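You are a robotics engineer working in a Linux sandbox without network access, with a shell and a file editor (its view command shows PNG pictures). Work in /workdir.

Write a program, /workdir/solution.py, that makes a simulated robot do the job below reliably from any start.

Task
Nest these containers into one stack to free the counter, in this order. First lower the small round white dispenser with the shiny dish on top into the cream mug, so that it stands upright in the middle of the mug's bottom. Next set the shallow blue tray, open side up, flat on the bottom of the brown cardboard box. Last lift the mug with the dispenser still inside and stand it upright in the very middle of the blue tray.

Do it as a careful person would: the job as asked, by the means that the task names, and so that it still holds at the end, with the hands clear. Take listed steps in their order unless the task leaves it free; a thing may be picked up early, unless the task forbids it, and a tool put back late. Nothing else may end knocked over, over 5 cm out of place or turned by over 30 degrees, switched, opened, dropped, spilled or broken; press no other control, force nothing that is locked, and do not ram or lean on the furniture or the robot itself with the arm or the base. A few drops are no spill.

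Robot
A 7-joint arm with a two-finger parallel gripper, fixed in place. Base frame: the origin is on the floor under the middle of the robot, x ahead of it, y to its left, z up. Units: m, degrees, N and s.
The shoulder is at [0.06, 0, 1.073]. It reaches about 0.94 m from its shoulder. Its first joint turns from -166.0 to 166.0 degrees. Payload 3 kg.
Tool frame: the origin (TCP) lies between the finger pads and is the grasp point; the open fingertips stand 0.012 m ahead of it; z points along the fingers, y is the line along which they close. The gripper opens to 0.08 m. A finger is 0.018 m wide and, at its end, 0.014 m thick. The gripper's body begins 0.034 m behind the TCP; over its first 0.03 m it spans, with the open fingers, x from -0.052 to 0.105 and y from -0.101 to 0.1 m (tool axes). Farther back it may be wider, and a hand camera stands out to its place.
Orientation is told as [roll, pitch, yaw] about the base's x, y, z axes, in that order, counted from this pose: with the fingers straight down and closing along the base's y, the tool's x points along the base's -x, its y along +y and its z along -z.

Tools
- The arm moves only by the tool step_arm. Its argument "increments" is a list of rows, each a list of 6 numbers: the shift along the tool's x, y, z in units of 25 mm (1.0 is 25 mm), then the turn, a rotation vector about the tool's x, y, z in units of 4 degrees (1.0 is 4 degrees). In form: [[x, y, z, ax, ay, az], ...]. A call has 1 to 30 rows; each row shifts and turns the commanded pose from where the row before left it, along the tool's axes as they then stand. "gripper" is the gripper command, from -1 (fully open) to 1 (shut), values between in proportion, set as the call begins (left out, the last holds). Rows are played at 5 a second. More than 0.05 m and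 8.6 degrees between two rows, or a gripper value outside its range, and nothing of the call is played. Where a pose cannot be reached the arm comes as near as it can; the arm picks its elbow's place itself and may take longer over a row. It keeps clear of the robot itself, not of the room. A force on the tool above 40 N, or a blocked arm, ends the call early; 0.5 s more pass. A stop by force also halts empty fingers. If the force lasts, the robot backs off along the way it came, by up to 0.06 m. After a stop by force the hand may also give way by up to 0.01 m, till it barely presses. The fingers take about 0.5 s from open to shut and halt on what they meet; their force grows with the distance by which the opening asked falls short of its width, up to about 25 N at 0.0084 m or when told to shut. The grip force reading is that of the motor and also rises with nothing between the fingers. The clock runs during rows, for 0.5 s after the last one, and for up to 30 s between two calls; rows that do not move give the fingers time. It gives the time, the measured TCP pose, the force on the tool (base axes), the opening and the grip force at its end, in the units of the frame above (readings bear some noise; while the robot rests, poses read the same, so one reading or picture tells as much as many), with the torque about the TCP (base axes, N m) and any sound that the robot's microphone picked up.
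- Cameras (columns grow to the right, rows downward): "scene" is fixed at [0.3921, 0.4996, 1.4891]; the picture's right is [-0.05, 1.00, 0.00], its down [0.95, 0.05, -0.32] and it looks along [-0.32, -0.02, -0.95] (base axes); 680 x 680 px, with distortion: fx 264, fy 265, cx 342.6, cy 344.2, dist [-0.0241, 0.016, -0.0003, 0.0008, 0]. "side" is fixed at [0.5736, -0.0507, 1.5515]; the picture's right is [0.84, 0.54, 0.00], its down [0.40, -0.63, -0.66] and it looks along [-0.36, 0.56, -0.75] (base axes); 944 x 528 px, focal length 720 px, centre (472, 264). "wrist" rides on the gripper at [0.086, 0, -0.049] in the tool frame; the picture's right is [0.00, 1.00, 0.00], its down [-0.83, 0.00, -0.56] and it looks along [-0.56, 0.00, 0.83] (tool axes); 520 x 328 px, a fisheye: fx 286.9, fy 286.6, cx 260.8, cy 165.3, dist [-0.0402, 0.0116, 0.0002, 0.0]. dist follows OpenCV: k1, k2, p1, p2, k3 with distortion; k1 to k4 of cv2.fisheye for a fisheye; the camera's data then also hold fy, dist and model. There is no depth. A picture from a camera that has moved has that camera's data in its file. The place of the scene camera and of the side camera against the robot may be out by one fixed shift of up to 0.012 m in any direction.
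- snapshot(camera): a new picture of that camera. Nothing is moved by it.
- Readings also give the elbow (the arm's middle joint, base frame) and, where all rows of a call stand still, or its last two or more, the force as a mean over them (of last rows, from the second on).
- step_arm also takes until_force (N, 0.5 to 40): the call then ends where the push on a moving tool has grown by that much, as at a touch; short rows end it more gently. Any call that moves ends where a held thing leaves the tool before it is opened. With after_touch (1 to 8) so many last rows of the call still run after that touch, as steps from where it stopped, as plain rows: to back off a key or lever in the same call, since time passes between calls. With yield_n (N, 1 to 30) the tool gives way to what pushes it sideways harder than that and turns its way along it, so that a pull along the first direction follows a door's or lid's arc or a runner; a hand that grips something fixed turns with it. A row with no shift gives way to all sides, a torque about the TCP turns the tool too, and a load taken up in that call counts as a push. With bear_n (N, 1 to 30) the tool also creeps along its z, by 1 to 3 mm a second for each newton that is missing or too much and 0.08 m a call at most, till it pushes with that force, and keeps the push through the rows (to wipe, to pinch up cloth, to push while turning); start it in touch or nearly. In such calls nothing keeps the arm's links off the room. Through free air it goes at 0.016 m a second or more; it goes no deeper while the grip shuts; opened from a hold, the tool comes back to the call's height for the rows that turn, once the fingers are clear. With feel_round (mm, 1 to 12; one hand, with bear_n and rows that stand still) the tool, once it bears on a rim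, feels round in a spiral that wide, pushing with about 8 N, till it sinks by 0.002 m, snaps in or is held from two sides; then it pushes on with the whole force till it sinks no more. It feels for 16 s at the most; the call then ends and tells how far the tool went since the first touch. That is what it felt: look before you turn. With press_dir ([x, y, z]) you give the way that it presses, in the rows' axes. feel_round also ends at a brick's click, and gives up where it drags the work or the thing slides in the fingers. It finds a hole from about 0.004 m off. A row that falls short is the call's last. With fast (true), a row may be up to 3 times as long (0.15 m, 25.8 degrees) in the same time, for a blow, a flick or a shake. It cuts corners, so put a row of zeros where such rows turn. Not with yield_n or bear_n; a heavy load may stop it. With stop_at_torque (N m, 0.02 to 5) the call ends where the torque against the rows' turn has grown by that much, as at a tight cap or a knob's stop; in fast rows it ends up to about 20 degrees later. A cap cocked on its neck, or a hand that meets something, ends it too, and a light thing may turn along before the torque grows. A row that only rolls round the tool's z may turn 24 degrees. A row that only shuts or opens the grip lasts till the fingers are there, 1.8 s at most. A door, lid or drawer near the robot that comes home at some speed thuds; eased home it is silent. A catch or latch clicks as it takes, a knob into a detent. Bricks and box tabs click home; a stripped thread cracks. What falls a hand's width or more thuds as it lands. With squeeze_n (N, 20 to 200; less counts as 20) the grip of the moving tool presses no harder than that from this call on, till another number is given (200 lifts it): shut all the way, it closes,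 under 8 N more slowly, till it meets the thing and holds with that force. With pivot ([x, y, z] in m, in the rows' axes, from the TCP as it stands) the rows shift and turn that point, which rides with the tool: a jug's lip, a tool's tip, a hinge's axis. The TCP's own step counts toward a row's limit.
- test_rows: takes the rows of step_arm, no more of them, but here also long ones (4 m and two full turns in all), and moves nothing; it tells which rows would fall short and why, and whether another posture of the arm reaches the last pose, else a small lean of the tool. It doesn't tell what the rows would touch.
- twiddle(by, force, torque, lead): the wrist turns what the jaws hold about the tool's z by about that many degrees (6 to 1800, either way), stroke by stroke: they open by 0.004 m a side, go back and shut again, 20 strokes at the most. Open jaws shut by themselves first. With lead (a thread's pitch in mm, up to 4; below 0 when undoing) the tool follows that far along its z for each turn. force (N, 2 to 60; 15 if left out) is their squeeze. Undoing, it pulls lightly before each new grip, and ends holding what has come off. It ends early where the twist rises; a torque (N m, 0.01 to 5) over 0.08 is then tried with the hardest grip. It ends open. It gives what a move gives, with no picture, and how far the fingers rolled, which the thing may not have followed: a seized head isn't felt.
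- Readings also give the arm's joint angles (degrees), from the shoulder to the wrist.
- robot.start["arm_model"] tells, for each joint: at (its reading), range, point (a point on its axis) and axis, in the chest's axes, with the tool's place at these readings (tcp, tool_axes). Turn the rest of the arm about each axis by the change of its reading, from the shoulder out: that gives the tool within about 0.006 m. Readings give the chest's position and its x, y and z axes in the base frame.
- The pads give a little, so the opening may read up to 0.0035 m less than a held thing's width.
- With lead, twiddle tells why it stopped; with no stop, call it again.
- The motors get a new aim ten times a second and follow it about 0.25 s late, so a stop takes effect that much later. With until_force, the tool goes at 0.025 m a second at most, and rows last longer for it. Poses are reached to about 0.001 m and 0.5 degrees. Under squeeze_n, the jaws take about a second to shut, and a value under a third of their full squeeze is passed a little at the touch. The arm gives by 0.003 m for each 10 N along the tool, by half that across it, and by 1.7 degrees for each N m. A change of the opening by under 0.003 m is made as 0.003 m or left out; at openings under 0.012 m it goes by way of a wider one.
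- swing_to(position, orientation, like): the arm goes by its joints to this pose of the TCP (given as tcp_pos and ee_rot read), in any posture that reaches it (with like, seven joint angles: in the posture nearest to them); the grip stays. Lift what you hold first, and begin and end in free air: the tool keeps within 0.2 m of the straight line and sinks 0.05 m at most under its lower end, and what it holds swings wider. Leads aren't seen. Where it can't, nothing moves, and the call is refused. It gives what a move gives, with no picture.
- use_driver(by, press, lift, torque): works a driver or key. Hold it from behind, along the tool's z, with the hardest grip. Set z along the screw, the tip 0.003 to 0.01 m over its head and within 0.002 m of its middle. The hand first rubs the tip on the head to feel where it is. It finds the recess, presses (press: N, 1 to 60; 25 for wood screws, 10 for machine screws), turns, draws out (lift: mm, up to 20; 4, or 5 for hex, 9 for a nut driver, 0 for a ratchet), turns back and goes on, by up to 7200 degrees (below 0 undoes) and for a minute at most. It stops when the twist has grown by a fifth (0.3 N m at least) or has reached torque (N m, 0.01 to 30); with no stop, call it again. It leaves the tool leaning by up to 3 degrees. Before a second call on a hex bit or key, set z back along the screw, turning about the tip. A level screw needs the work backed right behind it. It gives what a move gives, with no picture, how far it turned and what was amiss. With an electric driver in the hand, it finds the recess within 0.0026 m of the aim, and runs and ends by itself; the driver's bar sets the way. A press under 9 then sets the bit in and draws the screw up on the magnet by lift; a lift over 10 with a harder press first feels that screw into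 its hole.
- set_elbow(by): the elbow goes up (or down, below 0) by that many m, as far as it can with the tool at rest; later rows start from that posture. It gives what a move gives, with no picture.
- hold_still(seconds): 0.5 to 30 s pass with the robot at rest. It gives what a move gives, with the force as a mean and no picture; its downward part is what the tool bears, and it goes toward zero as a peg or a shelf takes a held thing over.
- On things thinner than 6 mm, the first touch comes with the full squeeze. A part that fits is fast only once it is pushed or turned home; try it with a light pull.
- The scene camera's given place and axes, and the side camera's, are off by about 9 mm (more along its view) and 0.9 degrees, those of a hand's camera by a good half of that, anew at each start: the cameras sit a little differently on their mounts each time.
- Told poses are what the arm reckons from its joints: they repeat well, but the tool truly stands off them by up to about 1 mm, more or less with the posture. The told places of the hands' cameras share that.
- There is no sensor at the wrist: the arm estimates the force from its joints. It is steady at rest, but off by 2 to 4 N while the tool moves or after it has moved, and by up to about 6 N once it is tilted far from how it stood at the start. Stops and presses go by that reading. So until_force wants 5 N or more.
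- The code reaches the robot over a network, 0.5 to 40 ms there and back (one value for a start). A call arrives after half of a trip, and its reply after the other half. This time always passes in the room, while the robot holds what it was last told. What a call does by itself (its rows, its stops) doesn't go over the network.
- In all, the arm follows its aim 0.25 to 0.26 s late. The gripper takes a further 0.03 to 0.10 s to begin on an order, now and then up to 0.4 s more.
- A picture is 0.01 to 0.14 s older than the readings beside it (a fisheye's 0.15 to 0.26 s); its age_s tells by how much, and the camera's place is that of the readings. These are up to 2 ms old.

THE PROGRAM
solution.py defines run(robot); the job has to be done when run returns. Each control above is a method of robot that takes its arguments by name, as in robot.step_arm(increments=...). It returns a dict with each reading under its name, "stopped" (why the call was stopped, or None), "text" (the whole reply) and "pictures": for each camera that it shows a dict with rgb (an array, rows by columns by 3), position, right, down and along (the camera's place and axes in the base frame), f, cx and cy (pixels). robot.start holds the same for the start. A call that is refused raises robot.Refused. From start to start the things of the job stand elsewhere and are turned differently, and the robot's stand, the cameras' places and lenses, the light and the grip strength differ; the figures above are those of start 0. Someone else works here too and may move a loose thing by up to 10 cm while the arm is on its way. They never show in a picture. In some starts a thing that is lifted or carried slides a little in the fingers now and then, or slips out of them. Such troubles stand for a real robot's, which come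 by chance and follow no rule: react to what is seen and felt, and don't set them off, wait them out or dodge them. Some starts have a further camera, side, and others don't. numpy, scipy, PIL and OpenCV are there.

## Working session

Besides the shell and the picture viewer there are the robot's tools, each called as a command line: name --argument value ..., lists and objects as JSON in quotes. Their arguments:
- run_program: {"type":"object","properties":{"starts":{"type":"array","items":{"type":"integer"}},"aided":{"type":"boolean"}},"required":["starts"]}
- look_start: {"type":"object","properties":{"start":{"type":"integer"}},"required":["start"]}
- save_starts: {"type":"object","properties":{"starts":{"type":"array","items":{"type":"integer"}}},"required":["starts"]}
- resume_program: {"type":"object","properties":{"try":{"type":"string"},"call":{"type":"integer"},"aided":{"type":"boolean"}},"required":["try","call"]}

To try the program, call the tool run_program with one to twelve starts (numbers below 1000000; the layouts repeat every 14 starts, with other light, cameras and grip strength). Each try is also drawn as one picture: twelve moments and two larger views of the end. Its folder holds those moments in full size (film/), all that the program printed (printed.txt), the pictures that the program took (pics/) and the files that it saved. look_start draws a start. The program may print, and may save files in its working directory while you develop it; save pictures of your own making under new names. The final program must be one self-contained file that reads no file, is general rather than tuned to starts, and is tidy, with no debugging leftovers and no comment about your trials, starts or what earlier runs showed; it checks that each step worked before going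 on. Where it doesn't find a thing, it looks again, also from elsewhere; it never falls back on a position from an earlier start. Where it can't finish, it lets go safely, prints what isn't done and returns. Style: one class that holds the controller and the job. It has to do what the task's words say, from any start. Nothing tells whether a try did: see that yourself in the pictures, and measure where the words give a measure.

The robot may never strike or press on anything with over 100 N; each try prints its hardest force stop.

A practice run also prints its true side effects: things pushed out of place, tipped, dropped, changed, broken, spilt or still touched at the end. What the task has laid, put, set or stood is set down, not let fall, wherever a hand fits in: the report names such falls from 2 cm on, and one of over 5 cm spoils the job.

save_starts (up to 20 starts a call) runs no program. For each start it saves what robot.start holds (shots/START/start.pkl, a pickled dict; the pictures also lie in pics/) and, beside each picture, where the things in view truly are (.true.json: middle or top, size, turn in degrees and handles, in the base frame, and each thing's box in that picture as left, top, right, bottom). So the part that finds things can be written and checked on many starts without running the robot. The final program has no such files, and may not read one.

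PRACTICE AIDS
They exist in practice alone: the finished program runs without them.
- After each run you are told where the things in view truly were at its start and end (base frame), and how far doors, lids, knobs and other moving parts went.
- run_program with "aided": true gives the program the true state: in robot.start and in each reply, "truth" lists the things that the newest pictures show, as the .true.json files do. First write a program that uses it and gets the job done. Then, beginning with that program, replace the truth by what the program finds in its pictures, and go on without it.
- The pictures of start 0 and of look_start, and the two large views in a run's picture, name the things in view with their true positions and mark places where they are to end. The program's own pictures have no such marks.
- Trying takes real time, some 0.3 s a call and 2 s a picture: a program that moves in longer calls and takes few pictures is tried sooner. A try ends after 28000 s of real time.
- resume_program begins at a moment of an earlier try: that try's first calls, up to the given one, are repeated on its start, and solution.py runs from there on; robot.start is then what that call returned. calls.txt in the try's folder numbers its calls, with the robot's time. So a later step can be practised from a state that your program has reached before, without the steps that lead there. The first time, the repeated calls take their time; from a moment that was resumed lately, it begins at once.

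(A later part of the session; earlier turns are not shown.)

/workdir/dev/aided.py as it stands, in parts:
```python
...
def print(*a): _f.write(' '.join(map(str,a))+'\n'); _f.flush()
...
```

```bash
cd /workdir && for s in 2 25 28; do echo "== $s"; awk '/PICK dispenser True/{f=1} f&&/FAULT/{print;exit} f' runs/011_start$s/log.txt | cut -c1-140; done; for s in 2 28; do grep TRUE runs/012_start$s/log.txt | cut -c1-140| head -14; done;  for s in 2 31; do echo "== $s"; grep -A400 "GRIP mug" runs/011_start$s/log.txt | grep -B18 -A3 lowered | cut -c1-140; done
```

```text
== 2
PICK dispenser True
#11 t51 [372.4 464.2 850.1  59.9   0.1  -0.3] w 0.0464
   hold True disp [373.1 464.9 775.2] yaw -0.1 tilt 0.3 m0.97 s0.59 c1.00 [-1.1  0.2 74.9] bite 6.1
LIFT True
      d 0.9385 [1.5, -2.0, -2.3]
      d 0.9381 [-0.4, -1.1, -1.7]
#12 t57 [366.3 246.8 938.1  50.1   0.2  -0.2] w 0.0464
   hold True disp [366.4 247.  863.1] yaw -9.9 tilt 0.1 m0.98 s0.60 c1.00 [-0.5  0.3 75. ] bite 6.0
   follow mug [367.2 248.  750.6] yaw 5.0 tilt 0.0 m0.84 s0.64 c0.96
      d 0.8688 [1.0, -2.1, -2.1]
      d 0.8668 [1.4, -0.2, 0.1]
      d 0.8648 [0.7, -0.9, -0.5]
      d 0.8619 [0.3, -1.6, -2.3]
      d 0.8604 [1.0, -0.5, -1.4]
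      d 0.8594 [0.8, -0.8, -0.9]
      d 0.8594 [0.7, -0.6, -0.6]
   lowered 0.8593 0.8602 [0.3672, 0.2469, 0.8594] [0.7, -0.6, -0.6] foot [0.3673 0.2476 0.7844]
SET True
#13 t73 [369.1 248.4 952.3  38.9  20.    0.1] w 0.08
   follow mug [366.9 248.1 750.6] yaw 5.0 tilt 0.0 m0.94 s1.00 c0.99
   follow disp [365.  242.7 757.1] yaw -9.9 tilt 0.0 m0.77 s0.70 c0.99
FAULT dispenser None off [-1.9 -5.4  6.5] disp [364.4 241.3 759.4] yaw -9.9 tilt 0.9 m0.81 s0.68 c0.99
== 25
PICK dispenser True
#10 t44 [601.8   2.4 849.3   0.3   0.2   0.1] w 0.0474
   hold True disp [602.    2.1 774.9] yaw 0.3 tilt 0.4 m0.98 s0.59 c1.00 [-0.5 -0.4 74.4] bite 6.6
LIFT True
      d 0.9372 [-0.2, -0.4, -2.6]
      d 0.937 [1.6, 1.5, -2.0]
#11 t50 [500.7 -57.9 937.2  -9.9   0.    0.1] w 0.0474
   hold True disp [500.9 -57.8 862.8] yaw -9.9 tilt 0.5 m0.98 s0.58 c1.00 [-0.1  0.  74.4] bite 6.6
   follow mug [500.3 -58.5 749.8] yaw -55.0 tilt 0.0 m0.91 s0.65 c1.00
      d 0.8686 [0.4, 1.0, 0.8]
      d 0.866 [-0.5, 1.2, 0.8]
      d 0.8644 [-0.6, 1.0, 1.2]
      d 0.8628 [-0.1, 0.9, 0.6]
      d 0.8603 [-0.5, 1.0, 0.9]
      d 0.8587 [0.0, 0.4, 1.1]
      d 0.8588 [-0.1, 0.3, 1.0]
   lowered 0.8585 0.8587 [0.4994, -0.0591, 0.8588] [-0.1, 0.3, 1.0] foot [ 0.4996 -0.059   0.7844]
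SET True
#12 t66 [500.4 -59.7 955.8  -7.6  20.1   0. ] w 0.08
   follow mug [500.2 -58.1 749.8] yaw -55.0 tilt 0.0 m0.97 s1.00 c0.97
   follow disp [500.  -58.6 756.3] yaw -9.9 tilt 0.0 m0.66 s0.72 c0.98
   search dispenser disp [504.8 -60.2 757.9] yaw 0.1 tilt 4.7 m0.71 s0.82 c0.97
FAULT dispenser None off [ 4.6 -2.1  8.1] disp [505.7 -59.6 757.9] yaw 0.0 tilt 5.3 m0.71 s0.83 c0.97
== 28
PICK dispenser True
#11 t52 [305.4 304.6 849.1  44.8   0.   -0.2] w 0.0464
   hold True disp [303.5 304.1 776. ] yaw -0.2 tilt 1.1 m0.99 s0.59 c1.00 [ 1.7  1.2 73.1] bite 7.8
LIFT True
      d 0.935 [0.6, 0.2, -3.0]
      d 0.9356 [-1.5, 1.0, -0.9]
#12 t58 [435.5 312.2 935.8  44.8   0.   -0.2] w 0.0464
   hold True disp [433.7 311.7 862.6] yaw -0.2 tilt 1.1 m0.99 s0.60 c1.00 [ 1.6  1.2 73.2] bite 7.8
   follow mug [433.2 312.3 749.5] yaw -90.0 tilt 0.0 m0.90 s0.57 c1.00
      d 0.8681 [-0.2, -0.1, 0.7]
      d 0.8665 [0.4, 0.9, 0.3]
      d 0.8641 [-0.3, -0.4, 0.9]
      d 0.8627 [0.2, -0.5, 1.1]
      d 0.8604 [0.9, 0.2, 0.2]
      d 0.8583 [0.7, 0.0, -0.2]
      d 0.8581 [0.7, 0.6, -0.3]
   lowered 0.8585 0.8586 [0.4351, 0.3125, 0.8581] [0.7, 0.6, -0.3] foot [0.4332 0.3124 0.7849]
SET True
#13 t73 [434.9 314.1 951.9  39.8  19.9  -0.2] w 0.08
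   follow mug [432.6 312.4 749.5] yaw -90.0 tilt 0.0 m1.00 s0.96 c0.98
   follow disp [428.6 312.8 756. ] yaw 0.2 tilt 0.0 m0.71 s0.69 c0.97
   search dispenser disp [428.6 312.8 756. ] yaw 0.0 tilt 0.0 m0.71 s0.69 c0.97
FAULT dispenser None off [-4.   0.4  6.5] disp [430.7 314.6 757.3] yaw 0.2 tilt 2.8 m0.74 s0.73 c0.97
TRUE off [-0. -1.] dz 100 mugz 0.750 tilt 0 step_arm  tcp [0.3672, 0.2477, 0.9375] [0.5, 0.1, -1.9]
TRUE off [ 1. -1.] dz 102 mugz 0.750 tilt 0 step_arm  tcp [0.3679, 0.248, 0.9393] [1.4, -1.6, -1.5]
TRUE off [ 1. -0.] dz 32 mugz 0.750 tilt 0 step_arm  tcp [0.3681, 0.2483, 0.87] [1.1, -1.3, -1.3]
TRUE off [ 1. -0.] dz 31 mugz 0.750 tilt 0 step_arm  tcp [0.3679, 0.2481, 0.8686] [0.1, -1.2, -0.4]
TRUE off [ 1. -0.] dz 29 mugz 0.750 tilt 0 step_arm  tcp [0.3681, 0.2483, 0.8666] [1.0, -1.2, -1.8]
TRUE off [ 1. -0.] dz 26 mugz 0.750 tilt 0 step_arm  tcp [0.368, 0.2482, 0.8639] [1.3, -0.6, 0.1]
TRUE off [ 1. -0.] dz 25 mugz 0.750 tilt 0 step_arm  tcp [0.368, 0.2482, 0.8626] [1.4, -1.2, -0.6]
TRUE off [ 1. -0.] dz 22 mugz 0.750 tilt 0 step_arm  tcp [0.3678, 0.2481, 0.8601] [1.7, -0.5, -1.4]
TRUE off [-0.  1.] dz -6 mugz 0.750 tilt 0 step_arm -0.3999999999999999 tcp [0.3679, 0.2482, 0.8598] [0.9, -0.4, -0.6]
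TRUE off [-0. -0.] dz -6 mugz 0.750 tilt 0 step_arm 1.0 tcp [0.3905, 0.2168, 0.8398] [1.2, 0.3, 0.4]
TRUE off [-0. -0.] dz -6 mugz 0.772 tilt 2 step_arm  tcp [0.3906, 0.2169, 0.8641] [1.2, -0.9, -5.2]
TRUE off [-0. -1.] dz -6 mugz 0.826 tilt 1 step_arm  tcp [0.3903, 0.2162, 0.918] [1.5, -1.0, -5.3]
TRUE off [-0.  0.] dz -6 mugz 0.827 tilt 1 step_arm  tcp [0.5882, 0.5312, 0.9182] [-0.1, -0.6, -5.4]
TRUE off [-1.  0.] dz -6 mugz 0.827 tilt 1 step_arm  tcp [0.5889, 0.5322, 0.9182] [0.2, -0.9, -5.7]
TRUE off [1. 1.] dz 99 mugz 0.750 tilt 0 step_arm  tcp [0.4353, 0.3128, 0.9352] [-1.3, 0.1, -1.4]
TRUE off [ 1. -0.] dz 100 mugz 0.750 tilt 0 hold_still  tcp [0.4346, 0.3129, 0.9355] [-0.7, 0.7, -1.4]
TRUE off [ 2. -0.] dz 33 mugz 0.750 tilt 0 step_arm  tcp [0.4351, 0.3122, 0.869] [0.6, 0.7, 1.1]
TRUE off [ 1. -0.] dz 31 mugz 0.750 tilt 0 step_arm  tcp [0.4351, 0.3128, 0.867] [0.2, 0.9, 0.9]
TRUE off [ 1. -0.] dz 29 mugz 0.750 tilt 0 step_arm  tcp [0.4351, 0.3126, 0.8654] [0.6, 0.3, 0.5]
TRUE off [ 1. -0.] dz 27 mugz 0.750 tilt 0 step_arm  tcp [0.4353, 0.3127, 0.8627] [-0.8, 1.0, 0.7]
TRUE off [ 1. -0.] dz 25 mugz 0.750 tilt 0 step_arm  tcp [0.4354, 0.3127, 0.8613] [-0.7, 1.5, 0.3]
TRUE off [ 1. -0.] dz 23 mugz 0.750 tilt 0 step_arm  tcp [0.4353, 0.3126, 0.8592] [-0.4, 0.0, 0.5]
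TRUE off [ 1. -0.] dz 22 mugz 0.750 tilt 0 step_arm  tcp [0.4353, 0.3125, 0.8576] [0.4, 0.8, 0.4]
TRUE off [1. 1.] dz -6 mugz 0.750 tilt 0 step_arm -0.3999999999999999 tcp [0.4353, 0.3125, 0.8579] [0.5, 1.2, 1.6]
TRUE off [2. 1.] dz -6 mugz 0.750 tilt 0 step_arm 1.0 tcp [0.3942, 0.3142, 0.8395] [-0.9, -0.2, 3.9]
TRUE off [1. 2.] dz -6 mugz 0.771 tilt 2 step_arm  tcp [0.3945, 0.3141, 0.8628] [1.4, -0.5, -5.3]
TRUE off [1. 2.] dz -6 mugz 0.772 tilt 1 hold_still  tcp [0.3942, 0.3142, 0.8632] [0.9, -0.5, -4.4]
TRUE off [2. 2.] dz -6 mugz 0.827 tilt 1 step_arm  tcp [0.3942, 0.3139, 0.9189] [0.4, -0.6, -4.9]
== 2
      d 0.8685 [1.5, -1.8, -5.3]
      d 0.8666 [1.5, -1.2, -3.8]
      d 0.8637 [0.3, -1.2, -5.5]
      d 0.8622 [2.1, -1.2, -4.0]
      d 0.8598 [-0.5, -0.2, -3.1]
      d 0.8581 [2.1, 0.3, -4.0]
      d 0.8565 [0.7, -1.7, -4.4]
      d 0.8546 [0.1, -2.0, -1.7]
      d 0.8545 [-0.4, -1.9, 2.1]
      d 0.8543 [-0.1, -2.1, 5.5]
      d 0.854 [0.4, -2.6, 7.7]
      d 0.8536 [1.3, -3.4, 9.6]
      d 0.8531 [2.4, -4.9, 11.8]
      d 0.8521 [1.9, -3.4, 11.5]
      d 0.851 [1.8, -3.9, 12.8]
      d 0.8498 [1.8, -4.8, 14.5]
      d 0.8484 [3.6, -4.4, 16.7]
      d 0.8498 [2.0, -1.3, -2.1]
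   lowered 0.8407 0.8474 [0.5871, 0.5307, 0.8498] [2.0, -1.3, -2.1] foot [0.5676 0.5618 0.7608]
SET True
#31 t172 [549.3 541.3 950.5  47.7   9.8   0. ] w 0.08
   follow box [566.8 560.7 750.6] yaw 0.1 tilt 0.0 m1.00 s0.97 c0.97
== 31
      d 0.9149 [0.1, -0.4, -4.1]
#30 t157 [609.4 472.8 915.4  -0.6   0.5   1.3] w 0.0043
   hold True mug [609.1 508.7 828.5] yaw 179.4 tilt 0.2 m0.94 s0.55 c0.76 [-0.1 33.9 87.7] bite 20.1
   follow tray [611.1 510.5 753.3] yaw -0.5 tilt 0.0 m1.00 s0.37 c1.00
#31 t161 [612.3 475.1 868.   -0.6   0.5   1.3] w 0.0043
   hold True mug [611.9 510.9 781.3] yaw 179.4 tilt 0.3 m0.96 s0.55 c0.69 [ 0.  33.8 87.5] bite 20.4
   follow tray [610.9 510.7 753.3] yaw -0.6 tilt 0.0 m1.00 s0.43 c0.73
      d 0.8656 [0.3, 0.2, -4.1]
      d 0.8638 [1.2, -0.2, -3.8]
      d 0.861 [0.7, 0.5, -4.0]
      d 0.8596 [1.4, 0.7, -3.1]
      d 0.8579 [0.2, -0.3, -2.9]
      d 0.8562 [1.7, -1.1, -3.8]
      d 0.8537 [1.5, 0.1, -4.0]
      d 0.8534 [1.2, -0.2, -1.0]
      d 0.8534 [0.6, -0.8, 3.1]
      d 0.8533 [-0.4, -1.6, 6.6]
      d 0.8536 [0.4, -0.8, 3.4]
   lowered 0.8383 0.8523 [0.6116, 0.4749, 0.8536] [0.4, -0.8, 3.4] foot [0.6106 0.5109 0.767 ]
#32 t172 [611.7 474.9 853.6  -0.6   0.9   1.4] w 0.0043
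   hold True mug [610.6 511.2 766.1] yaw 179.4 tilt 0.2 m0.96 s0.55 c0.63 [ 0.1 34.2 88.4] bite 19.5
SET True
```

```bash
cd /workdir && for d in runs/008_* runs/011_*; do awk '/SET True/{f=1} f&&/follow.*disp/{printf "%s/%s/%s ", $(NF-2),$(NF-1),$NF}' $d/log.txt; echo -n "| "; done; echo; grep -h -B3 "left the tool" runs/0{08,11}_*/log.txt | cut -c1-220 | grep -v "^      d" | head -30
```

```text
m0.72/s0.71/c0.98 | m0.70/s0.74/c0.94 | m0.71/s0.73/c0.99 | m0.71/s0.72/c0.97 | m0.71/s0.74/c0.97 | m0.70/s0.74/c0.94 | m0.71/s0.74/c0.98 | m0.70/s0.71/c0.97 | m0.73/s0.70/c0.99 | m0.74/s0.75/c1.00 | m0.74/s0.73/c0.96 | m0.74/s0.79/c0.95 | m0.77/s0.70/c0.99 m0.76/s0.36/c0.98 | m0.71/s0.73/c1.00 m0.77/s0.50/c0.99 | m0.72/s0.75/c0.95 m0.79/s0.51/c0.97 | m0.72/s0.72/c0.95 m0.75/s0.75/c0.92 | m0.71/s0.76/c0.94 m0.72/s0.74/c0.90 | m0.74/s0.73/c0.97 m0.77/s0.51/c0.99 | m0.66/s0.72/c0.98 m0.74/s0.52/c0.99 | m0.69/s0.74/c0.97 m0.86/s0.25/c0.97 | m0.76/s0.74/c0.97 m0.77/s0.72/c0.91 | m0.71/s0.69/c0.97 m0.77/s0.51/c1.00 | m0.70/s0.74/c0.96 m0.80/s0.51/c1.00 | m0.71/s0.74/c0.96 m0.78/s0.48/c1.00 | 
   follow disp [602.5   3.5 750.6] yaw -0.0 tilt 0.0 m0.94 s0.70 c1.00
#10 t48 [603.2   2.4 826.    0.1   0.2  -0.1] w 0.072
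   follow disp [602.9   3.3 750.6] yaw -0.0 tilt 0.0 m0.98 s0.71 c1.00
   MOVE FAILED [ 0.6025  0.0035  0.8506 -0.      0.      0.    ] [ 0.6028  0.0021  0.8506  0.1     0.1    -0.1   ] stopped in row 4: the held thing left the tool; the commanded pose is now the measured one [-0.1, -0.6, 2
--
#26 t136 [515.5 343.3 863.3  79.9  -0.1   0. ] w 0.0048
   hold True mug [481.1 350.8 774.3] yaw -100.1 tilt 1.7 m0.83 s0.56 c0.81 [-1.2 35.1 89. ] bite 18.7
PICK mug True
   MOVE FAILED [ 0.5157  0.3429  0.9182 80.      0.      0.    ] [ 0.5159  0.3438  0.9114 79.9    -0.2     0.2   ] stopped in row 4: the held thing left the tool; the commanded pose is now the measured one [-1.1, 0.8, -1
--
LIFT True
   MOVE FAILED [ 0.6012  0.561   0.8536 90.1916  0.      0.    ] [ 0.4005  0.5609  0.8539 84.3     0.2     0.    ] stopped in row 3: the held thing left the tool; the commanded pose is now the measured one [1.0, -0.5, 0.
--
   hold True mug [377.9 319.9 773.5] yaw -65.0 tilt 1.7 m0.95 s0.70 c0.86 [ -0.3 -35.   92.4] bite 15.6
LIFT True
   MOVE FAILED [ 0.3488  0.3394  0.9225 55.      0.      0.    ] [ 0.3493  0.3401  0.907  55.     -0.1    -0.2   ] stopped in row 3: the held thing left the tool; the commanded pose is now the measured one [1.0, 0.5, -0.
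--
#17 t90 [315.  737.2 773.9 124.3   0.   -0.1] w 0.0204
   follow tray [326.4 788.5 750.6] yaw 123.9 tilt 0.0 m1.00 s0.66 c1.00
PICK tray True
   MOVE FAILED [  0.3136   0.7373   0.7984 124.3518   0.       0.    ] [  0.3148   0.7373   0.7989 124.3      0.      -0.1   ] stopped in row 4: the held thing left the tool; the commanded pose is now the measured one [0
--
   hold True tray [332.8 715.4 775.7] yaw 123.7 tilt 1.1 m1.00 s0.62 c1.00 [  0.7 -38.2  22.1] bite 7.0
LIFT True
   MOVE FAILED [  0.3016   0.6944   0.8523 123.8478   0.       0.    ] [  0.3008   0.6941   0.852  124.       0.1      0.    ] stopped in row 4: the held thing left the tool; the commanded pose is now the measured one [-
```

run_program --starts '[32,33,34,35,36,37,38,39,40,41,42,43]'

```text
start 32: the program ran to its end; ended at 192 s after 169 calls; force stops 0; side effects: none; picture: runs/013_start32/film.png
truly, at the start (base frame, m): alcohol dispenser middle [0.308, 0.507, 0.785], turned -93.0 degrees; mug middle [0.343, 0.275, 0.797], turned 20.0 degrees; parts tray middle [0.388, 0.742, 0.759], turned 140.0 degrees; box for repaired phones top [0.604, 0.51, 0.752], turned 0.0 degrees
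truly, at the end (base frame, m): alcohol dispenser middle [0.6, 0.516, 0.796], turned -124.0 degrees; mug middle [0.62, 0.512, 0.802], turned -1.0 degrees; parts tray middle [0.602, 0.513, 0.762], turned 180.0 degrees; box for repaired phones top [0.605, 0.511, 0.752], turned 0.0 degrees; box for repaired phones middle [0.605, 0.511, 0.78], turned 0.0 degrees; pliers middle [0.663, 0.672, 0.758], turned -15.0 degrees; notebook middle [0.674, 0.32, 0.756], turned 85.0 degrees; insulating tape middle [0.544, 0.81, 0.759], turned 0.0 degrees; cotton bud pot middle [0.73, 0.82, 0.797], turned 0.0 degrees
Done: the dispenser stands in the mug, the mug in the tray and the tray in the box.

start 33: the program ran to its end; ended at 226 s after 193 calls; force stops 0; side effects: alcohol tipped; mug tipped; picture: runs/013_start33/film.png
truly, at the start (base frame, m): alcohol dispenser middle [0.325, 0.396, 0.784], turned 136.0 degrees; mug middle [0.388, 0.234, 0.797], turned 90.0 degrees; parts tray middle [0.308, 0.632, 0.76], turned 84.0 degrees; box for repaired phones top [0.534, 0.51, 0.752], turned 0.0 degrees
truly, at the end (base frame, m): alcohol dispenser middle [0.286, 0.256, 0.783], turned 76.0 degrees; mug middle [0.29, 0.271, 0.781], turned 72.0 degrees; parts tray middle [0.536, 0.51, 0.762], turned 1.0 degrees; box for repaired phones top [0.534, 0.51, 0.752], turned 0.0 degrees
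truly, parts that move: orange cupboard door turns from 0 (shut) to 100 (open) degrees: 0 at the start, 0 to 0 on the way, 0 at the end
Stopped: the mug is not to be seen standing upright.
Not done: the mug into the tray.

start 34: the program ran to its end; ended at 305 s after 289 calls; force stops 0; side effects: none; picture: runs/013_start34/film.png
truly, at the start (base frame, m): alcohol dispenser middle [0.327, 0.416, 0.784], turned 108.0 degrees; mug middle [0.321, 0.318, 0.797], turned -180.0 degrees; parts tray middle [0.309, 0.602, 0.76], turned 71.0 degrees; box for repaired phones top [0.57, 0.5, 0.752], turned 0.0 degrees; box for repaired phones middle [0.57, 0.5, 0.78], turned 0.0 degrees
truly, at the end (base frame, m): alcohol dispenser middle [0.565, 0.501, 0.8], turned 91.0 degrees; mug middle [0.549, 0.504, 0.806], turned 173.0 degrees; parts tray middle [0.569, 0.506, 0.762], turned 0.0 degrees; box for repaired phones top [0.57, 0.501, 0.752], turned 0.0 degrees; box for repaired phones middle [0.57, 0.501, 0.78], turned 0.0 degrees; pliers middle [0.629, 0.662, 0.758], turned -15.0 degrees; notebook middle [0.64, 0.31, 0.756], turned 85.0 degrees; insulating tape middle [0.51, 0.8, 0.759], turned 0.0 degrees
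truly, parts that move: orange cupboard door turns from 0 (shut) to 100 (open) degrees: 0 at the start, 0 to 0 on the way, 0 at the end
Stopped: the mug does not stand flat in the tray.
Not done: the mug into the tray.

start 35: the program ran to its end; ended at 176 s after 166 calls; force stops 0; side effects: none; picture: runs/013_start35/film.png
truly, at the start (base frame, m): alcohol dispenser middle [0.392, 0.347, 0.784], turned -131.0 degrees; mug middle [0.386, 0.222, 0.797], turned -30.0 degrees; parts tray middle [0.314, 0.6, 0.76], turned 74.0 degrees; box for repaired phones top [0.521, 0.529, 0.752], turned -179.0 degrees; notebook middle [0.6, 0.32, 0.756], turned 85.0 degrees
truly, at the end (base frame, m): alcohol dispenser middle [0.522, 0.527, 0.796], turned -102.0 degrees; mug middle [0.541, 0.527, 0.802], turned 0.0 degrees; parts tray middle [0.522, 0.527, 0.762], turned 1.0 degrees; box for repaired phones top [0.522, 0.529, 0.752], turned -179.0 degrees; box for repaired phones middle [0.522, 0.529, 0.78], turned -179.0 degrees; pliers middle [0.589, 0.672, 0.758], turned -15.0 degrees; notebook middle [0.6, 0.32, 0.756], turned 85.0 degrees; insulating tape middle [0.47, 0.81, 0.759], turned 0.0 degrees; cotton bud pot middle [0.73, 0.82, 0.797], turned 0.0 degrees
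truly, parts that move: orange cupboard door turns from 0 (shut) to 100 (open) degrees: 0 at the start, 0 to 0 on the way, 0 at the end
Done: the dispenser stands in the mug, the mug in the tray and the tray in the box.

start 36: the program ran to its end; ended at 180 s after 164 calls; force stops 0; side effects: none; picture: runs/013_start36/film.png
truly, at the start (base frame, m): alcohol dispenser middle [0.316, 0.393, 0.784], turned -36.0 degrees; mug middle [0.327, 0.218, 0.797], turned -121.0 degrees; parts tray middle [0.344, 0.587, 0.759], turned 13.0 degrees; box for repaired phones top [0.57, 0.407, 0.752], turned 0.0 degrees
truly, at the end (base frame, m): alcohol dispenser middle [0.57, 0.408, 0.796], turned -97.0 degrees; mug middle [0.554, 0.407, 0.802], turned -180.0 degrees; parts tray middle [0.571, 0.407, 0.762], turned 0.0 degrees; box for repaired phones top [0.571, 0.407, 0.752], turned 0.0 degrees; box for repaired phones middle [0.571, 0.407, 0.78], turned 0.0 degrees; pliers middle [0.629, 0.569, 0.758], turned -15.0 degrees; notebook middle [0.64, 0.217, 0.756], turned 85.0 degrees; insulating tape middle [0.51, 0.707, 0.759], turned 0.0 degrees
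truly, parts that move: orange cupboard door turns from 0 (shut) to 100 (open) degrees: 0 at the start, 0 to 0 on the way, 0 at the end
Done: the dispenser stands in the mug, the mug in the tray and the tray in the box.

start 37: the program ran to its end; ended at 172 s after 161 calls; force stops 0; side effects: none; picture: runs/013_start37/film.png
truly, at the start (base frame, m): alcohol dispenser middle [0.363, 0.472, 0.784], turned -34.0 degrees; mug middle [0.352, 0.296, 0.797], turned 158.0 degrees; parts tray middle [0.382, 0.572, 0.759], turned -4.0 degrees; box for repaired phones top [0.57, 0.455, 0.752], turned 0.0 degrees
truly, at the end (base frame, m): alcohol dispenser middle [0.573, 0.454, 0.796], turned -22.0 degrees; mug middle [0.554, 0.458, 0.802], turned 174.0 degrees; parts tray middle [0.571, 0.456, 0.762], turned 0.0 degrees; box for repaired phones top [0.57, 0.456, 0.752], turned 0.0 degrees; box for repaired phones middle [0.57, 0.456, 0.78], turned 0.0 degrees; pliers middle [0.629, 0.617, 0.758], turned -15.0 degrees; notebook middle [0.64, 0.265, 0.756], turned 85.0 degrees; insulating tape middle [0.51, 0.755, 0.759], turned 0.0 degrees
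truly, parts that move: orange cupboard door turns from 0 (shut) to 100 (open) degrees: 0 at the start, 0 to 0 on the way, 0 at the end
Done: the dispenser stands in the mug, the mug in the tray and the tray in the box.

start 38: the program ran to its end; ended at 181 s after 171 calls; force stops 0; side effects: none; picture: runs/013_start38/film.png
truly, at the start (base frame, m): alcohol dispenser middle [0.361, 0.512, 0.784], turned -60.0 degrees; mug middle [0.362, 0.388, 0.797], turned -132.0 degrees; parts tray middle [0.376, 0.831, 0.76], turned -22.0 degrees; box for repaired phones top [0.548, 0.51, 0.752], turned 0.0 degrees; notebook middle [0.618, 0.32, 0.756], turned 85.0 degrees; box for repaired phones middle [0.548, 0.51, 0.78], turned 0.0 degrees
truly, at the end (base frame, m): alcohol dispenser middle [0.55, 0.508, 0.796], turned -105.0 degrees; mug middle [0.53, 0.51, 0.802], turned -175.0 degrees; parts tray middle [0.549, 0.512, 0.762], turned 0.0 degrees; box for repaired phones top [0.549, 0.511, 0.752], turned 0.0 degrees; box for repaired phones middle [0.549, 0.511, 0.78], turned 0.0 degrees; pliers middle [0.607, 0.672, 0.758], turned -15.0 degrees; notebook middle [0.618, 0.32, 0.756], turned 85.0 degrees; insulating tape middle [0.488, 0.81, 0.759], turned 0.0 degrees
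Done: the dispenser stands in the mug, the mug in the tray and the tray in the box.

start 39: the program ran to its end; ended at 238 s after 217 calls; force stops 0; side effects: none; picture: runs/013_start39/film.png
truly, at the start (base frame, m): alcohol dispenser middle [0.601, 0.003, 0.784], turned 119.0 degrees; mug middle [0.51, -0.074, 0.797], turned -56.0 degrees; parts tray middle [0.835, 0.344, 0.759], turned -113.0 degrees; box for repaired phones top [0.79, -0.016, 0.752], turned -45.0 degrees
truly, at the end (base frame, m): alcohol dispenser middle [0.79, -0.017, 0.796], turned 122.0 degrees; mug middle [0.806, -0.028, 0.802], turned -39.0 degrees; parts tray middle [0.792, -0.016, 0.762], turned 137.0 degrees; box for repaired phones top [0.791, -0.016, 0.752], turned -45.0 degrees; box for repaired phones middle [0.791, -0.016, 0.78], turned -45.0 degrees; pliers middle [0.946, 0.057, 0.758], turned -60.0 degrees; notebook middle [0.705, -0.2, 0.756], turned 40.0 degrees; cotton bud pot middle [1.096, 0.064, 0.797], turned -45.0 degrees; insulating tape middle [0.96, 0.238, 0.759], turned -45.0 degrees
Done: the dispenser stands in the mug, the mug in the tray and the tray in the box.

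start 40: the program ran to its end; ended at 178 s after 166 calls; force stops 0; side effects: none; picture: runs/013_start40/film.png
truly, at the start (base frame, m): alcohol dispenser middle [0.447, 0.439, 0.784], turned -11.0 degrees; mug middle [0.388, 0.302, 0.797], turned -63.0 degrees; parts tray middle [0.42, 0.556, 0.759], turned -7.0 degrees; box for repaired phones top [0.656, 0.56, 0.752], turned 0.0 degrees
truly, at the end (base frame, m): alcohol dispenser middle [0.658, 0.561, 0.796], turned 48.0 degrees; mug middle [0.675, 0.561, 0.802], turned 1.0 degrees; parts tray middle [0.658, 0.56, 0.762], turned -1.0 degrees; box for repaired phones top [0.657, 0.561, 0.752], turned 0.0 degrees; box for repaired phones middle [0.657, 0.561, 0.78], turned 0.0 degrees; notebook middle [0.726, 0.37, 0.756], turned 85.0 degrees; pliers middle [0.715, 0.722, 0.758], turned -15.0 degrees; insulating tape middle [0.596, 0.86, 0.759], turned 0.0 degrees
truly, parts that move: orange cupboard door turns from 0 (shut) to 100 (open) degrees: 0 at the start, 0 to 0 on the way, 0 at the end
Done: the dispenser stands in the mug, the mug in the tray and the tray in the box.

start 41: the program ran to its end; ended at 197 s after 177 calls; force stops 0; side effects: none; picture: runs/013_start41/film.png
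truly, at the start (base frame, m): alcohol dispenser middle [0.623, 0.101, 0.784], turned 44.0 degrees; mug middle [0.403, -0.063, 0.797], turned 154.0 degrees; parts tray middle [0.749, 0.285, 0.76], turned -162.0 degrees; box for repaired phones top [0.736, -0.015, 0.752], turned -45.0 degrees
truly, at the end (base frame, m): alcohol dispenser middle [0.738, -0.011, 0.796], turned 8.0 degrees; mug middle [0.725, -0.001, 0.802], turned 134.0 degrees; parts tray middle [0.737, -0.014, 0.762], turned 135.0 degrees; box for repaired phones top [0.737, -0.014, 0.752], turned -45.0 degrees; box for repaired phones middle [0.737, -0.014, 0.78], turned -45.0 degrees; pliers middle [0.893, 0.058, 0.758], turned -60.0 degrees; notebook middle [0.651, -0.199, 0.756], turned 40.0 degrees; insulating tape middle [0.906, 0.24, 0.759], turned -45.0 degrees; cotton bud pot middle [1.096, 0.064, 0.797], turned -45.0 degrees
truly, parts that move: orange cupboard door turns from 0 (shut) to 100 (open) degrees: 0 at the start, 0 to 0 on the way, 0 at the end
Done: the dispenser stands in the mug, the mug in the tray and the tray in the box.

start 42: the program ran to its end; ended at 179 s after 168 calls; force stops 0; side effects: none; picture: runs/013_start42/film.png
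truly, at the start (base frame, m): alcohol dispenser middle [0.305, 0.304, 0.785], turned 116.0 degrees; mug middle [0.434, 0.294, 0.797], turned -91.0 degrees; parts tray middle [0.416, 0.719, 0.759], turned -91.0 degrees; box for repaired phones top [0.57, 0.472, 0.752], turned 0.0 degrees
truly, at the end (base frame, m): alcohol dispenser middle [0.57, 0.472, 0.796], turned 25.0 degrees; mug middle [0.552, 0.468, 0.802], turned 179.0 degrees; parts tray middle [0.57, 0.468, 0.762], turned 180.0 degrees; box for repaired phones top [0.57, 0.471, 0.752], turned 0.0 degrees; box for repaired phones middle [0.57, 0.471, 0.78], turned 0.0 degrees; pliers middle [0.629, 0.634, 0.758], turned -15.0 degrees; notebook middle [0.64, 0.282, 0.756], turned 85.0 degrees; insulating tape middle [0.51, 0.772, 0.759], turned 0.0 degrees
Done: the dispenser stands in the mug, the mug in the tray and the tray in the box.

start 43: the program ran to its end; ended at 203 s after 190 calls; force stops 0; side effects: none; picture: runs/013_start43/film.png
truly, at the start (base frame, m): alcohol dispenser middle [0.379, 0.504, 0.784], turned -64.0 degrees; mug middle [0.347, 0.289, 0.797], turned 30.0 degrees; parts tray middle [0.326, 0.789, 0.76], turned -56.0 degrees; box for repaired phones top [0.57, 0.475, 0.752], turned 0.0 degrees; notebook middle [0.64, 0.285, 0.756], turned 85.0 degrees
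truly, at the end (base frame, m): alcohol dispenser middle [0.568, 0.473, 0.796], turned -125.0 degrees; mug middle [0.589, 0.476, 0.802], turned 1.0 degrees; parts tray middle [0.57, 0.476, 0.762], turned -179.0 degrees; box for repaired phones top [0.57, 0.476, 0.752], turned 0.0 degrees; box for repaired phones middle [0.57, 0.476, 0.78], turned 0.0 degrees; pliers middle [0.629, 0.637, 0.758], turned -15.0 degrees; notebook middle [0.64, 0.285, 0.756], turned 85.0 degrees; insulating tape middle [0.51, 0.775, 0.759], turned 0.0 degrees
Done: the dispenser stands in the mug, the mug in the tray and the tray in the box.
```

```bash
cd /workdir && python3 dev/sumlog.py 013; grep -A22 "GRIP mug" runs/013_start33/log.txt | cut -c1-230; echo ======; grep -A95 "GRIP mug" runs/013_start34/log.txt | cut -c1-150 | awk '/^      d/{printf "%s %s;", $2,$NF; next} {print}' | head -70
```

```text
32 |D b6 z35 ok[-2.6 1.7 6.5] |T b7 z6 ok[-1.6 1.4 2.7] |M b18 z6 ok[0.1 0.5 2. ] ok[-1.7 2.8 6.5] ok[-2.7 1.6 2.7] ok[-0. 0.5 2. ]
33 |D b6 z34 #13nod ok[-1.3 -0.3 6.5] |T b7 z7 ok[1.7 0.8 2.7] |M b2 lift! z-4 |M b17 #33SLIP set! #35ffm #35nom #36ffm #36nom #37ffm #37nom #38ffm #38nom #39ffm #39nom #40nom #41nom #42nom #43nom #44nom #45nom
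34 |D b6 z34 ok[1. 2.2 6.5] |T b5 #18SLIP set! #20fft |T #21fft pick! #23fft |T b8 b4 z3 ok[ 0.7 -0.9 2.7] |M b18 #35SLIP set! #37ffm |M b18 b16 z10 FAULT[-0.6 -3.8 2. ] |M #46ffm pick! FAULT[-0.7 -3.9 2. ] |M pick! FAULT[-0.9 -3.8 2. ] |M pick! FAULT[-0.5 -3.6 2. ] |M #55ffm pick! FAULT[-0.6 -3.4 2. ] |M #58ffm pick! FAULT[-0.6 -3.6 2. ] |M #61ffm pick! FAULT[-0.5 -3.7 2. ]
35 |D b6 z35 ok[-0.1 -0.8 6.5] |T b10 z8 ok[ 1. -0.5 2.7] |M b18 z6 ok[1.6 0.1 2. ] ok[-0.1 -0.8 6.5] ok[-0.3 -1.6 2.7] ok[1.6 0.1 2. ]
36 |D b7 z36 #12nod ok[-0.3 -0.8 6.5] |T b7 b4 z4 ok[1.2 0.6 2.7] |M b17 z6 ok[-0.1 1. 2. ] ok[-1.2 0.8 6.5] ok[ 0.8 -0.5 2.7] ok[-0.1 1.1 2. ]
37 |D b7 z35 ok[ 0.8 -2. 6.5] |T b9 z7 ok[1. 1.1 2.7] |M b18 b13 z7 ok[0.5 0.9 2. ] ok[ 1.6 -2.2 6.5] ok[0.5 0.1 2.7] ok[0.5 0.8 2. ]
38 |D b6 z35 #13nod ok[ 2.7 -1.8 6.5] |T b7 z5 ok[0.8 1.2 2.7] #23nohandle |M b17 z6 ok[-0.3 0.4 2. ] ok[ 1.9 -3.9 6.5] ok[0.1 1.7 2.7] ok[-0.5 0.4 2. ]
39 |D b5 z33 ok[-0.4 -0.4 6.5] |T b7 #19SLIP set! |T b6 z2 ok[2.1 0.5 2.7] |M b17 #33SLIP set! #35ffm |M b18 b15 z7 ok[ 0.8 -0.3 2. ] ok[-1.7 -0.9 6.5] ok[1.4 0.3 2.7] ok[ 0.9 -0.3 2. ]
40 |D b7 z35 ok[ 1.2 -0.6 6.5] |T b8 z6 ok[1.3 2.5 2.7] |M b18 z5 ok[ 0. -0.7 2. ] ok[0.9 0.8 6.5] ok[1.4 0. 2.7] ok[-0. -0. 2.]
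41 |D #8ffd pick! #10ffd |D b7 z35 ok[-1.5 3.2 6.5] |T b7 z6 ok[ 0.8 -0.1 2.7] |M b18 z7 ok[0.9 0.4 2. ] #34nod ok[0.2 2.8 6.5] ok[-0.4 0.4 2.7] ok[1. 0.4 2. ]
42 |D b8 z36 ok[-3.9 -0.5 6.5] |T b8 z6 ok[ 0.9 -1.4 2.7] |M b17 z6 ok[0.2 0.5 2. ] ok[0.1 4.6 6.5] ok[-0.5 -3.9 2.7] ok[0.1 1.1 2. ]
43 |D b6 z34 ok[1.5 1.1 6.5] |T b8 z6 ok[1.7 0.6 2.7] |M b18 #26SLIP set! #28ffm |M b17 b13 z4 ok[1. 0.3 2. ] ok[-2.5 -3.2 6.5] ok[ 0.1 -0. 2.7] ok[1. 0.2 2. ]
GRIP mug [0.    0.038 0.095] 0 0 [ 0.3497  0.2166  0.8407 90.      0.      0.    ]
#24 t128 [348.4 217.7 898.8  89.8  -0.2  -0.1] w 0.02
   follow mug [388.1 217.3 750.7] yaw 90.0 tilt 0.0 m0.87 s0.93 c0.92
#25 t131 [349.  218.2 868.5  89.8  -0.2  -0.1] w 0.02
   follow mug [388.2 217.3 750.7] yaw 90.0 tilt 0.0 m0.93 s0.83 c0.89
#26 t134 [349.  218.2 839.6  89.8  -0.2  -0.1] w 0.02
   follow mug [387.9 217.1 750.7] yaw 90.0 tilt 0.0 m0.90 s0.79 c0.89
PICK mug True
#27 t137 [348.9 217.9 863.4  89.8  -0.2   0. ] w 0.004
   hold True mug [373.7 217.5 754.2] yaw 89.6 tilt 7.4 m0.99 s0.76 c0.87 [  0.7 -24.8 109.2] bite 1.9
LIFT False
      d 0.8628 [-3.0, -0.3, 2.2]
      d 0.8616 [-5.5, 0.8, 2.8]
      d 0.8586 [-2.7, 0.2, 0.1]
      d 0.8559 [-4.3, 2.6, -0.5]
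      d 0.8552 [-2.5, -1.0, 3.1]
      d 0.855 [-5.7, -1.2, 8.9]
      d 0.855 [-6.6, -3.6, 16.4]
      d 0.855 [-5.1, 1.2, 8.9]
   lowered 0.8307 0.854 [0.3492, 0.2192, 0.855] [-5.1, 1.2, 8.9] foot [0.3741 0.2182 0.7459]
#28 t152 [517.1 492.4 944.9  47.   10.    0.1] w 0.0799
   follow box [533.8 510.6 750.7] yaw 0.0 tilt 0.0 m1.00 s1.00 c0.99
   follow tray [535.5 511.4 753.4] yaw 1.3 tilt 0.0 m1.00 s1.00 c1.00
--
GRIP mug [0.    0.038 0.095] 0 0 [ 0.3476  0.2197  0.8407 89.4926  0.      0.    ]
#30 t161 [345.9 220.6 899.   89.3   0.3   0. ] w 0.0198
   follow mug [385.9 220.3 750.7] yaw 89.5 tilt 0.0 m0.88 s0.92 c0.98
#31 t164 [346.3 221.5 869.   89.3   0.3   0. ] w 0.0198
   follow mug [386.2 220.2 750.7] yaw 89.5 tilt 0.0 m0.95 s0.82 c0.91
#32 t166 [346.3 221.2 840.   89.3   0.3   0. ] w 0.0198
   follow mug [386.  219.9 750.7] yaw 89.5 tilt 0.0 m0.94 s0.79 c0.88
PICK mug True
#33 t170 [346.5 221.3 865.   89.2   0.    0.1] w 0.0045
   hold True mug [381.5 222.6 774.1] yaw 89.2 tilt 1.3 m0.93 s0.70 c0.85 [ -1.8 -35.1  90.9] bite 16.9
LIFT True
      d 0.9205 [-1.9, 1.7, -2.7]
   MOVE FAILED [ 0.3482  0.2205  0.9208 89.4926  0.      0.    ] [ 0.3469  0.2213  0.9205 89.2    -0.1    -0.2   ] stopped in row 4: the held thing left the tool; the commanded pose is now the measured one [-1.9, 1.7, -2.7] [87.1,
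SET False
#34 t178 [517.9 492.3 947.1  47.3   9.9  -0.1] w 0.0799
   follow box [533.7 510.7 750.7] yaw 0.0 tilt 0.0 m1.00 s1.00 c0.99
   follow tray [535.5 511.6 753.4] yaw 1.4 tilt 0.0 m1.00 s1.00 c1.00
#35 t182 [385.3 224.  947.1  34.7  19.9   0.1] w 0.0799
   follow FAIL mug [382.8 225.2 750.7] yaw 89.2 tilt 0.0 m0.13 s1.00 c0.00
   search mug None
#36 t186 [ 379.1  201.2 1043.8   79.7   19.7    0. ] w 0.0799
   follow FAIL mug [377.7 227.1 750.7] yaw 89.2 tilt 0.0 m0.23 s1.00 c0.05
   search mug None
======
GRIP mug [-0.0269  0.0269  0.095 ] 225 0 [ 0.3633  0.2887  0.8399 40.      0.      0.    ]
#32 t169 [364.  288.8 900.   40.    0.1  -0.1] w 0.0197
   follow mug [339.8 318.1 749.9] yaw 175.0 tilt 0.0 m0.87 s0.91 c0.98
#33 t172 [365.  288.4 869.4  40.    0.1  -0.1] w 0.0197
   follow mug [339.9 318.  749.9] yaw 175.0 tilt 0.0 m0.89 s0.78 c0.91
#34 t175 [364.9 288.8 840.7  40.    0.1  -0.1] w 0.0197
   follow mug [339.9 318.3 749.9] yaw 175.0 tilt 0.0 m0.86 s0.68 c0.90
PICK mug True
#35 t178 [365.  288.3 865.3  40.    0.1  -0.2] w 0.0057
   hold True mug [342.5 314.4 775.4] yaw 175.0 tilt 1.4 m0.92 s0.60 c0.83 [ 0.3 34.8 89.8] bite 18.0
LIFT True
0.9141 -0.4];   MOVE FAILED [ 0.3643  0.2889  0.9189 40.      0.      0.    ] [ 0.3655  0.2881  0.9141 40.      0.      0.1   ] stopped in row 4: the held thing le
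SET False
#36 t187 [551.2 479.8 946.2  44.1   9.9   0.1] w 0.0795
   follow box [570.4 499.4 749.9] yaw -0.0 tilt 0.0 m1.00 s1.00 c0.99
   follow tray [571.3 498.6 752.6] yaw -0.1 tilt 0.0 m1.00 s1.00 c1.00
#37 t190 [343.5 316.4 945.7  48.1  19.9   0.2] w 0.0795
   follow FAIL mug [345.  317.  749.9] yaw 175.0 tilt 0.0 m0.24 s0.96 c0.27
   search mug mug [366.3 287.7 749.9] yaw 0.0 tilt 0.0 m0.99 s0.94 c1.00
   handle True 175
FAULT mug the mug is not in the tray off [-205.1 -210.9   -2.7] mug [366.6 286.9 749.8] yaw 175.0 tilt 0.6 m1.00 s0.95 c1.00
GRIP mug [-0.0269  0.0269  0.095 ] 225 0 [ 0.3907  0.2586  0.8399 40.      0.      0.    ]
#38 t194 [390.6 258.5 900.5  40.   -0.2   0. ] w 0.02
   follow mug [366.9 287.3 749.9] yaw 175.0 tilt 0.0 m0.87 s0.91 c0.91
#39 t197 [390.6 258.3 869.6  40.   -0.2   0. ] w 0.02
   follow mug [366.5 287.3 749.9] yaw 175.0 tilt 0.0 m0.86 s0.77 c0.88
#40 t200 [389.7 258.5 840.2  40.   -0.2   0. ] w 0.02
   follow mug [367.  287.7 749.9] yaw 175.0 tilt 0.0 m0.89 s0.66 c0.87
PICK mug True
#41 t204 [390.2 258.  865.5  40.   -0.1  -0.1] w 0.0057
   hold True mug [368.2 284.7 775.7] yaw 175.0 tilt 1.4 m0.92 s0.59 c0.82 [-0.2 34.8 89.7] bite 18.0
LIFT True
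0.9196 -4.4];0.9201 -4.0];#42 t211 [596.7 472.8 919.2  44.7   0.1   1.4] w 0.0042
   hold True mug [571.  498.7 827.8] yaw 179.7 tilt 0.6 m0.99 s0.61 c0.82 [-0.1 34.2 92.3] bite 15.6
   follow tray [571.4 499.4 752.6] yaw 0.2 tilt 0.0 m1.00 s0.60 c1.00
#43 t215 [598.  474.7 872.5  45.6   1.    1.3] w 0.0042
   hold True mug [571.  499.2 781. ] yaw -179.4 tilt 0.3 m0.98 s0.61 c0.69 [-0.2 34.3 92.3] bite 15.6
   follow tray [571.4 498.3 752.6] yaw -0.3 tilt 0.0 m1.00 s0.54 c0.96
0.8702 -4.1];0.8677 -4.6];0.8661 -3.9];0.8641 -4.7];0.8623 -4.9];0.8598 -5.1];0.8577 -5.0];0.8572 -3.2];0.8564 0.4];0.8554 2.9];0.8549 4.9];0.8543 7.3];0.8536 10.4];0.8525 11.7];0.8502 11.1];0.849 12.7];0.8488 15.1];0.8487 18.3];0.8513 0.5];   lowered 0.8423 0.8477 [0.5968, 0.4745, 0.8513] [3.0, 0.5, 0.5] foot [0.5705 0.5019 0.7604]
SET True
#44 t238 [549.2 483.9 949.2  44.5   9.8   0. ] w 0.0799
   follow box [569.9 500.9 749.9] yaw 0.0 tilt 0.0 m1.00 s1.00 c0.98
   follow tray [569.5 505.1 752.6] yaw -1.0 tilt 0.0 m0.94 s0.33 c0.55
   follow mug [568.8 501.3 754.6] yaw 179.4 tilt 0.0 m0.74 s0.89 c0.80
   handle True 174
FAULT mug the mug does not stand flat in the tray off [-0.6 -3.8  2. ] mug [569.8 507.3 759.6] yaw 174.2 tilt 7.9 m1.00 s0.93 c0.90
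GRIP mug [-0.0269  0.0269  0.095 ] 225 0 [ 0.593   0.472   0.8446 39.3925  0.      0.    ]
#45 t241 [590.6 472.1 906.3  39.3   0.    0.2] w 0.0202
   follow mug [570.7 506.  754.6] yaw 174.4 tilt 0.0 m0.68 s0.79 c0.77
#46 t244 [592.9 476.9 874.8  39.3   0.    0.2] w 0.0202
   follow FAIL mug [569.3 508.4 754.6] yaw 174.4 tilt 0.0 m0.58 s0.73 c0.72
PICK mug False
#47 t248 [549.5 486.9 949.4  44.8   9.9   0. ] w 0.0799
   follow box [570.1 500.9 749.9] yaw 0.1 tilt 0.0 m0.99 s1.00 c0.99
   follow tray [569.6 504.9 752.6] yaw -1.4 tilt 0.0 m0.95 s0.42 c0.57
   follow mug [568.9 501.  754.6] yaw 174.4 tilt 0.0 m0.75 s0.90 c0.79
   handle True 174
FAULT mug the mug does not stand flat in the tray off [-0.7 -3.9  2. ] mug [570.2 507.2 759.5] yaw 174.2 tilt 7.9 m1.00 s0.93 c0.89
GRIP mug [-0.0269  0.0269  0.095 ] 225 0 [ 0.593   0.4716  0.8446 39.3925  0.      0.    ]
#48 t252 [591.5 471.6 906.3  39.4   0.1  -0.1] w 0.0195
   follow mug [570.3 505.3 754.6] yaw 174.4 tilt 0.0 m0.68 s0.82 c0.77
#49 t255 [592.5 476.1 875.5  39.4   0.1  -0.1] w 0.0195
   follow mug [569.2 508.2 754.6] yaw 174.4 tilt 0.0 m0.61 s0.73 c0.73
PICK mug False
#50 t259 [548.  488.9 949.6  44.8   9.6   0. ] w 0.0799
   follow box [569.9 500.8 749.9] yaw 0.0 tilt 0.0 m1.00 s0.99 c0.99
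   follow tray [569.6 504.6 752.6] yaw -1.7 tilt 0.0 m0.91 s0.46 c0.55
   follow mug [568.7 500.8 754.6] yaw 174.4 tilt 0.0 m0.75 s0.90 c0.79
   handle True 174
FAULT mug the mug does not stand flat in the tray off [-0.9 -3.8  2. ] mug [569.9 507.2 759.4] yaw 174.2 tilt 7.9 m1.00 s0.94 c0.91
```

View /workdir/runs/013_start33/film.png

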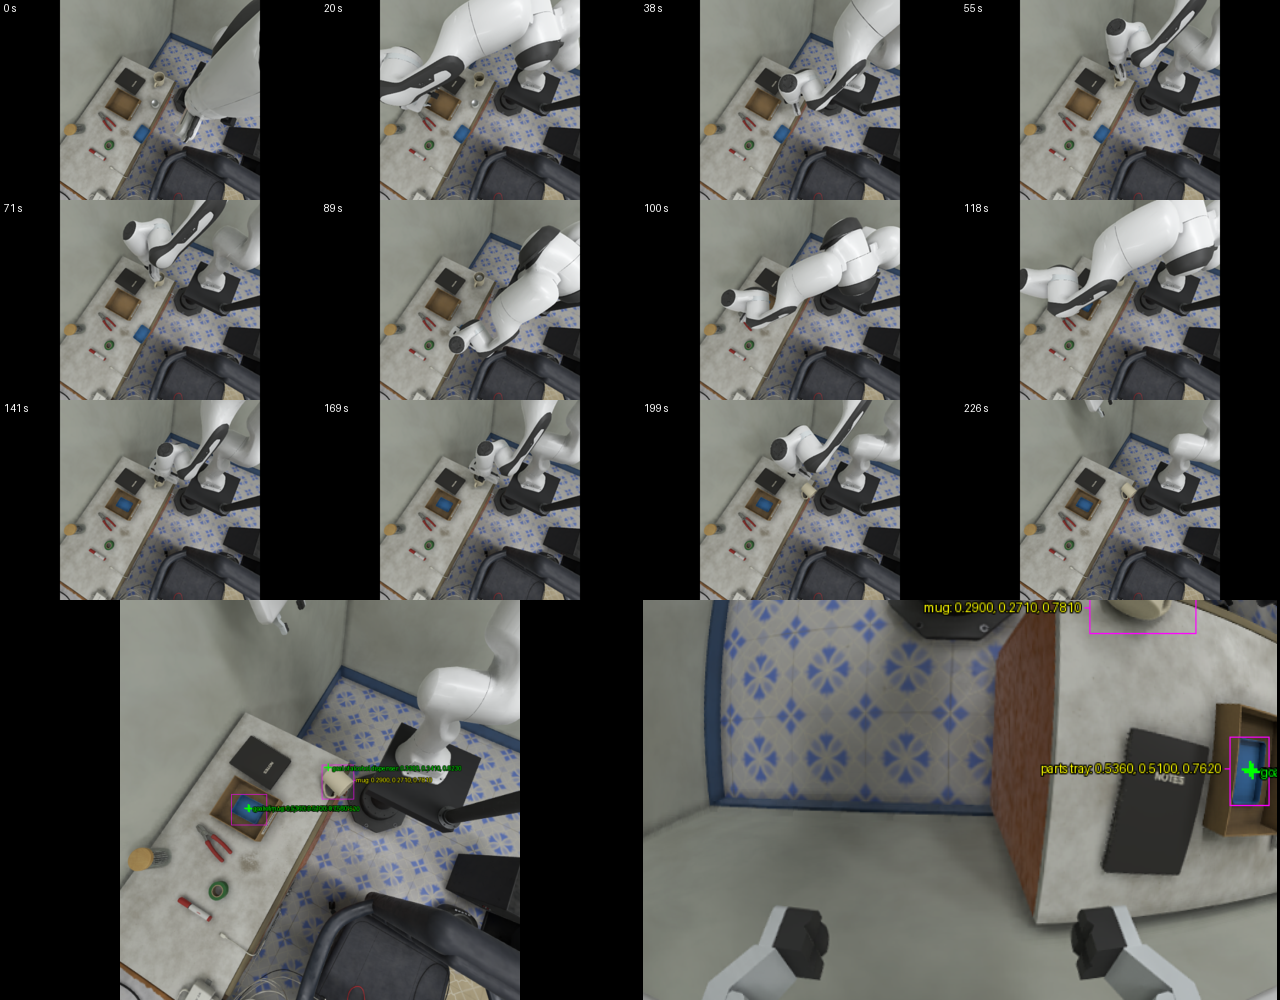

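```bash
cd /workdir && cat > solution.py <<'E'
import numpy as np
from scipy.spatial.transform import Rotation as Ro
def run(robot):
    r=robot.start
    R=Ro.from_euler('xyz',r['ee_rot'],degrees=True).as_matrix()*[-1,1,-1]
    def go(d):
        r=robot.step_arm(increments=[[*(np.array(d)@R/25),0,0,0]])
        t={x['name'][:3]:x for x in r['truth']}
        return r['tcp_pos'][1]*1000,t['par']['centre'][1]*1000,t['mug']['foot_top_z'][0],r['contact_force'],t['par']['tilt'],t['par']['foot_top_z'][0]
    for depth in range(3):
        rel={}
        for sign,n in ((1,12),(-1,22),(1,10)):
            rows=[go([0,0.7*sign,0]) for _ in range(n)]
            if n>10: rel[sign]=np.mean([a[0]-a[1] for a in rows[-5:]]); print(sign,[round(a[0]-a[1]+32,1) for a in rows],rows[-1][2:])
        print('play',rel[1]-rel[-1])
        a=go([0,0,0]); go([0,(rel[1]+rel[-1])/2-(a[0]-a[1]),0]); go([0,0,-2])
    for i in range(6): print(go([0,0,-2])[2:])
E
```

```text
(no output)
```

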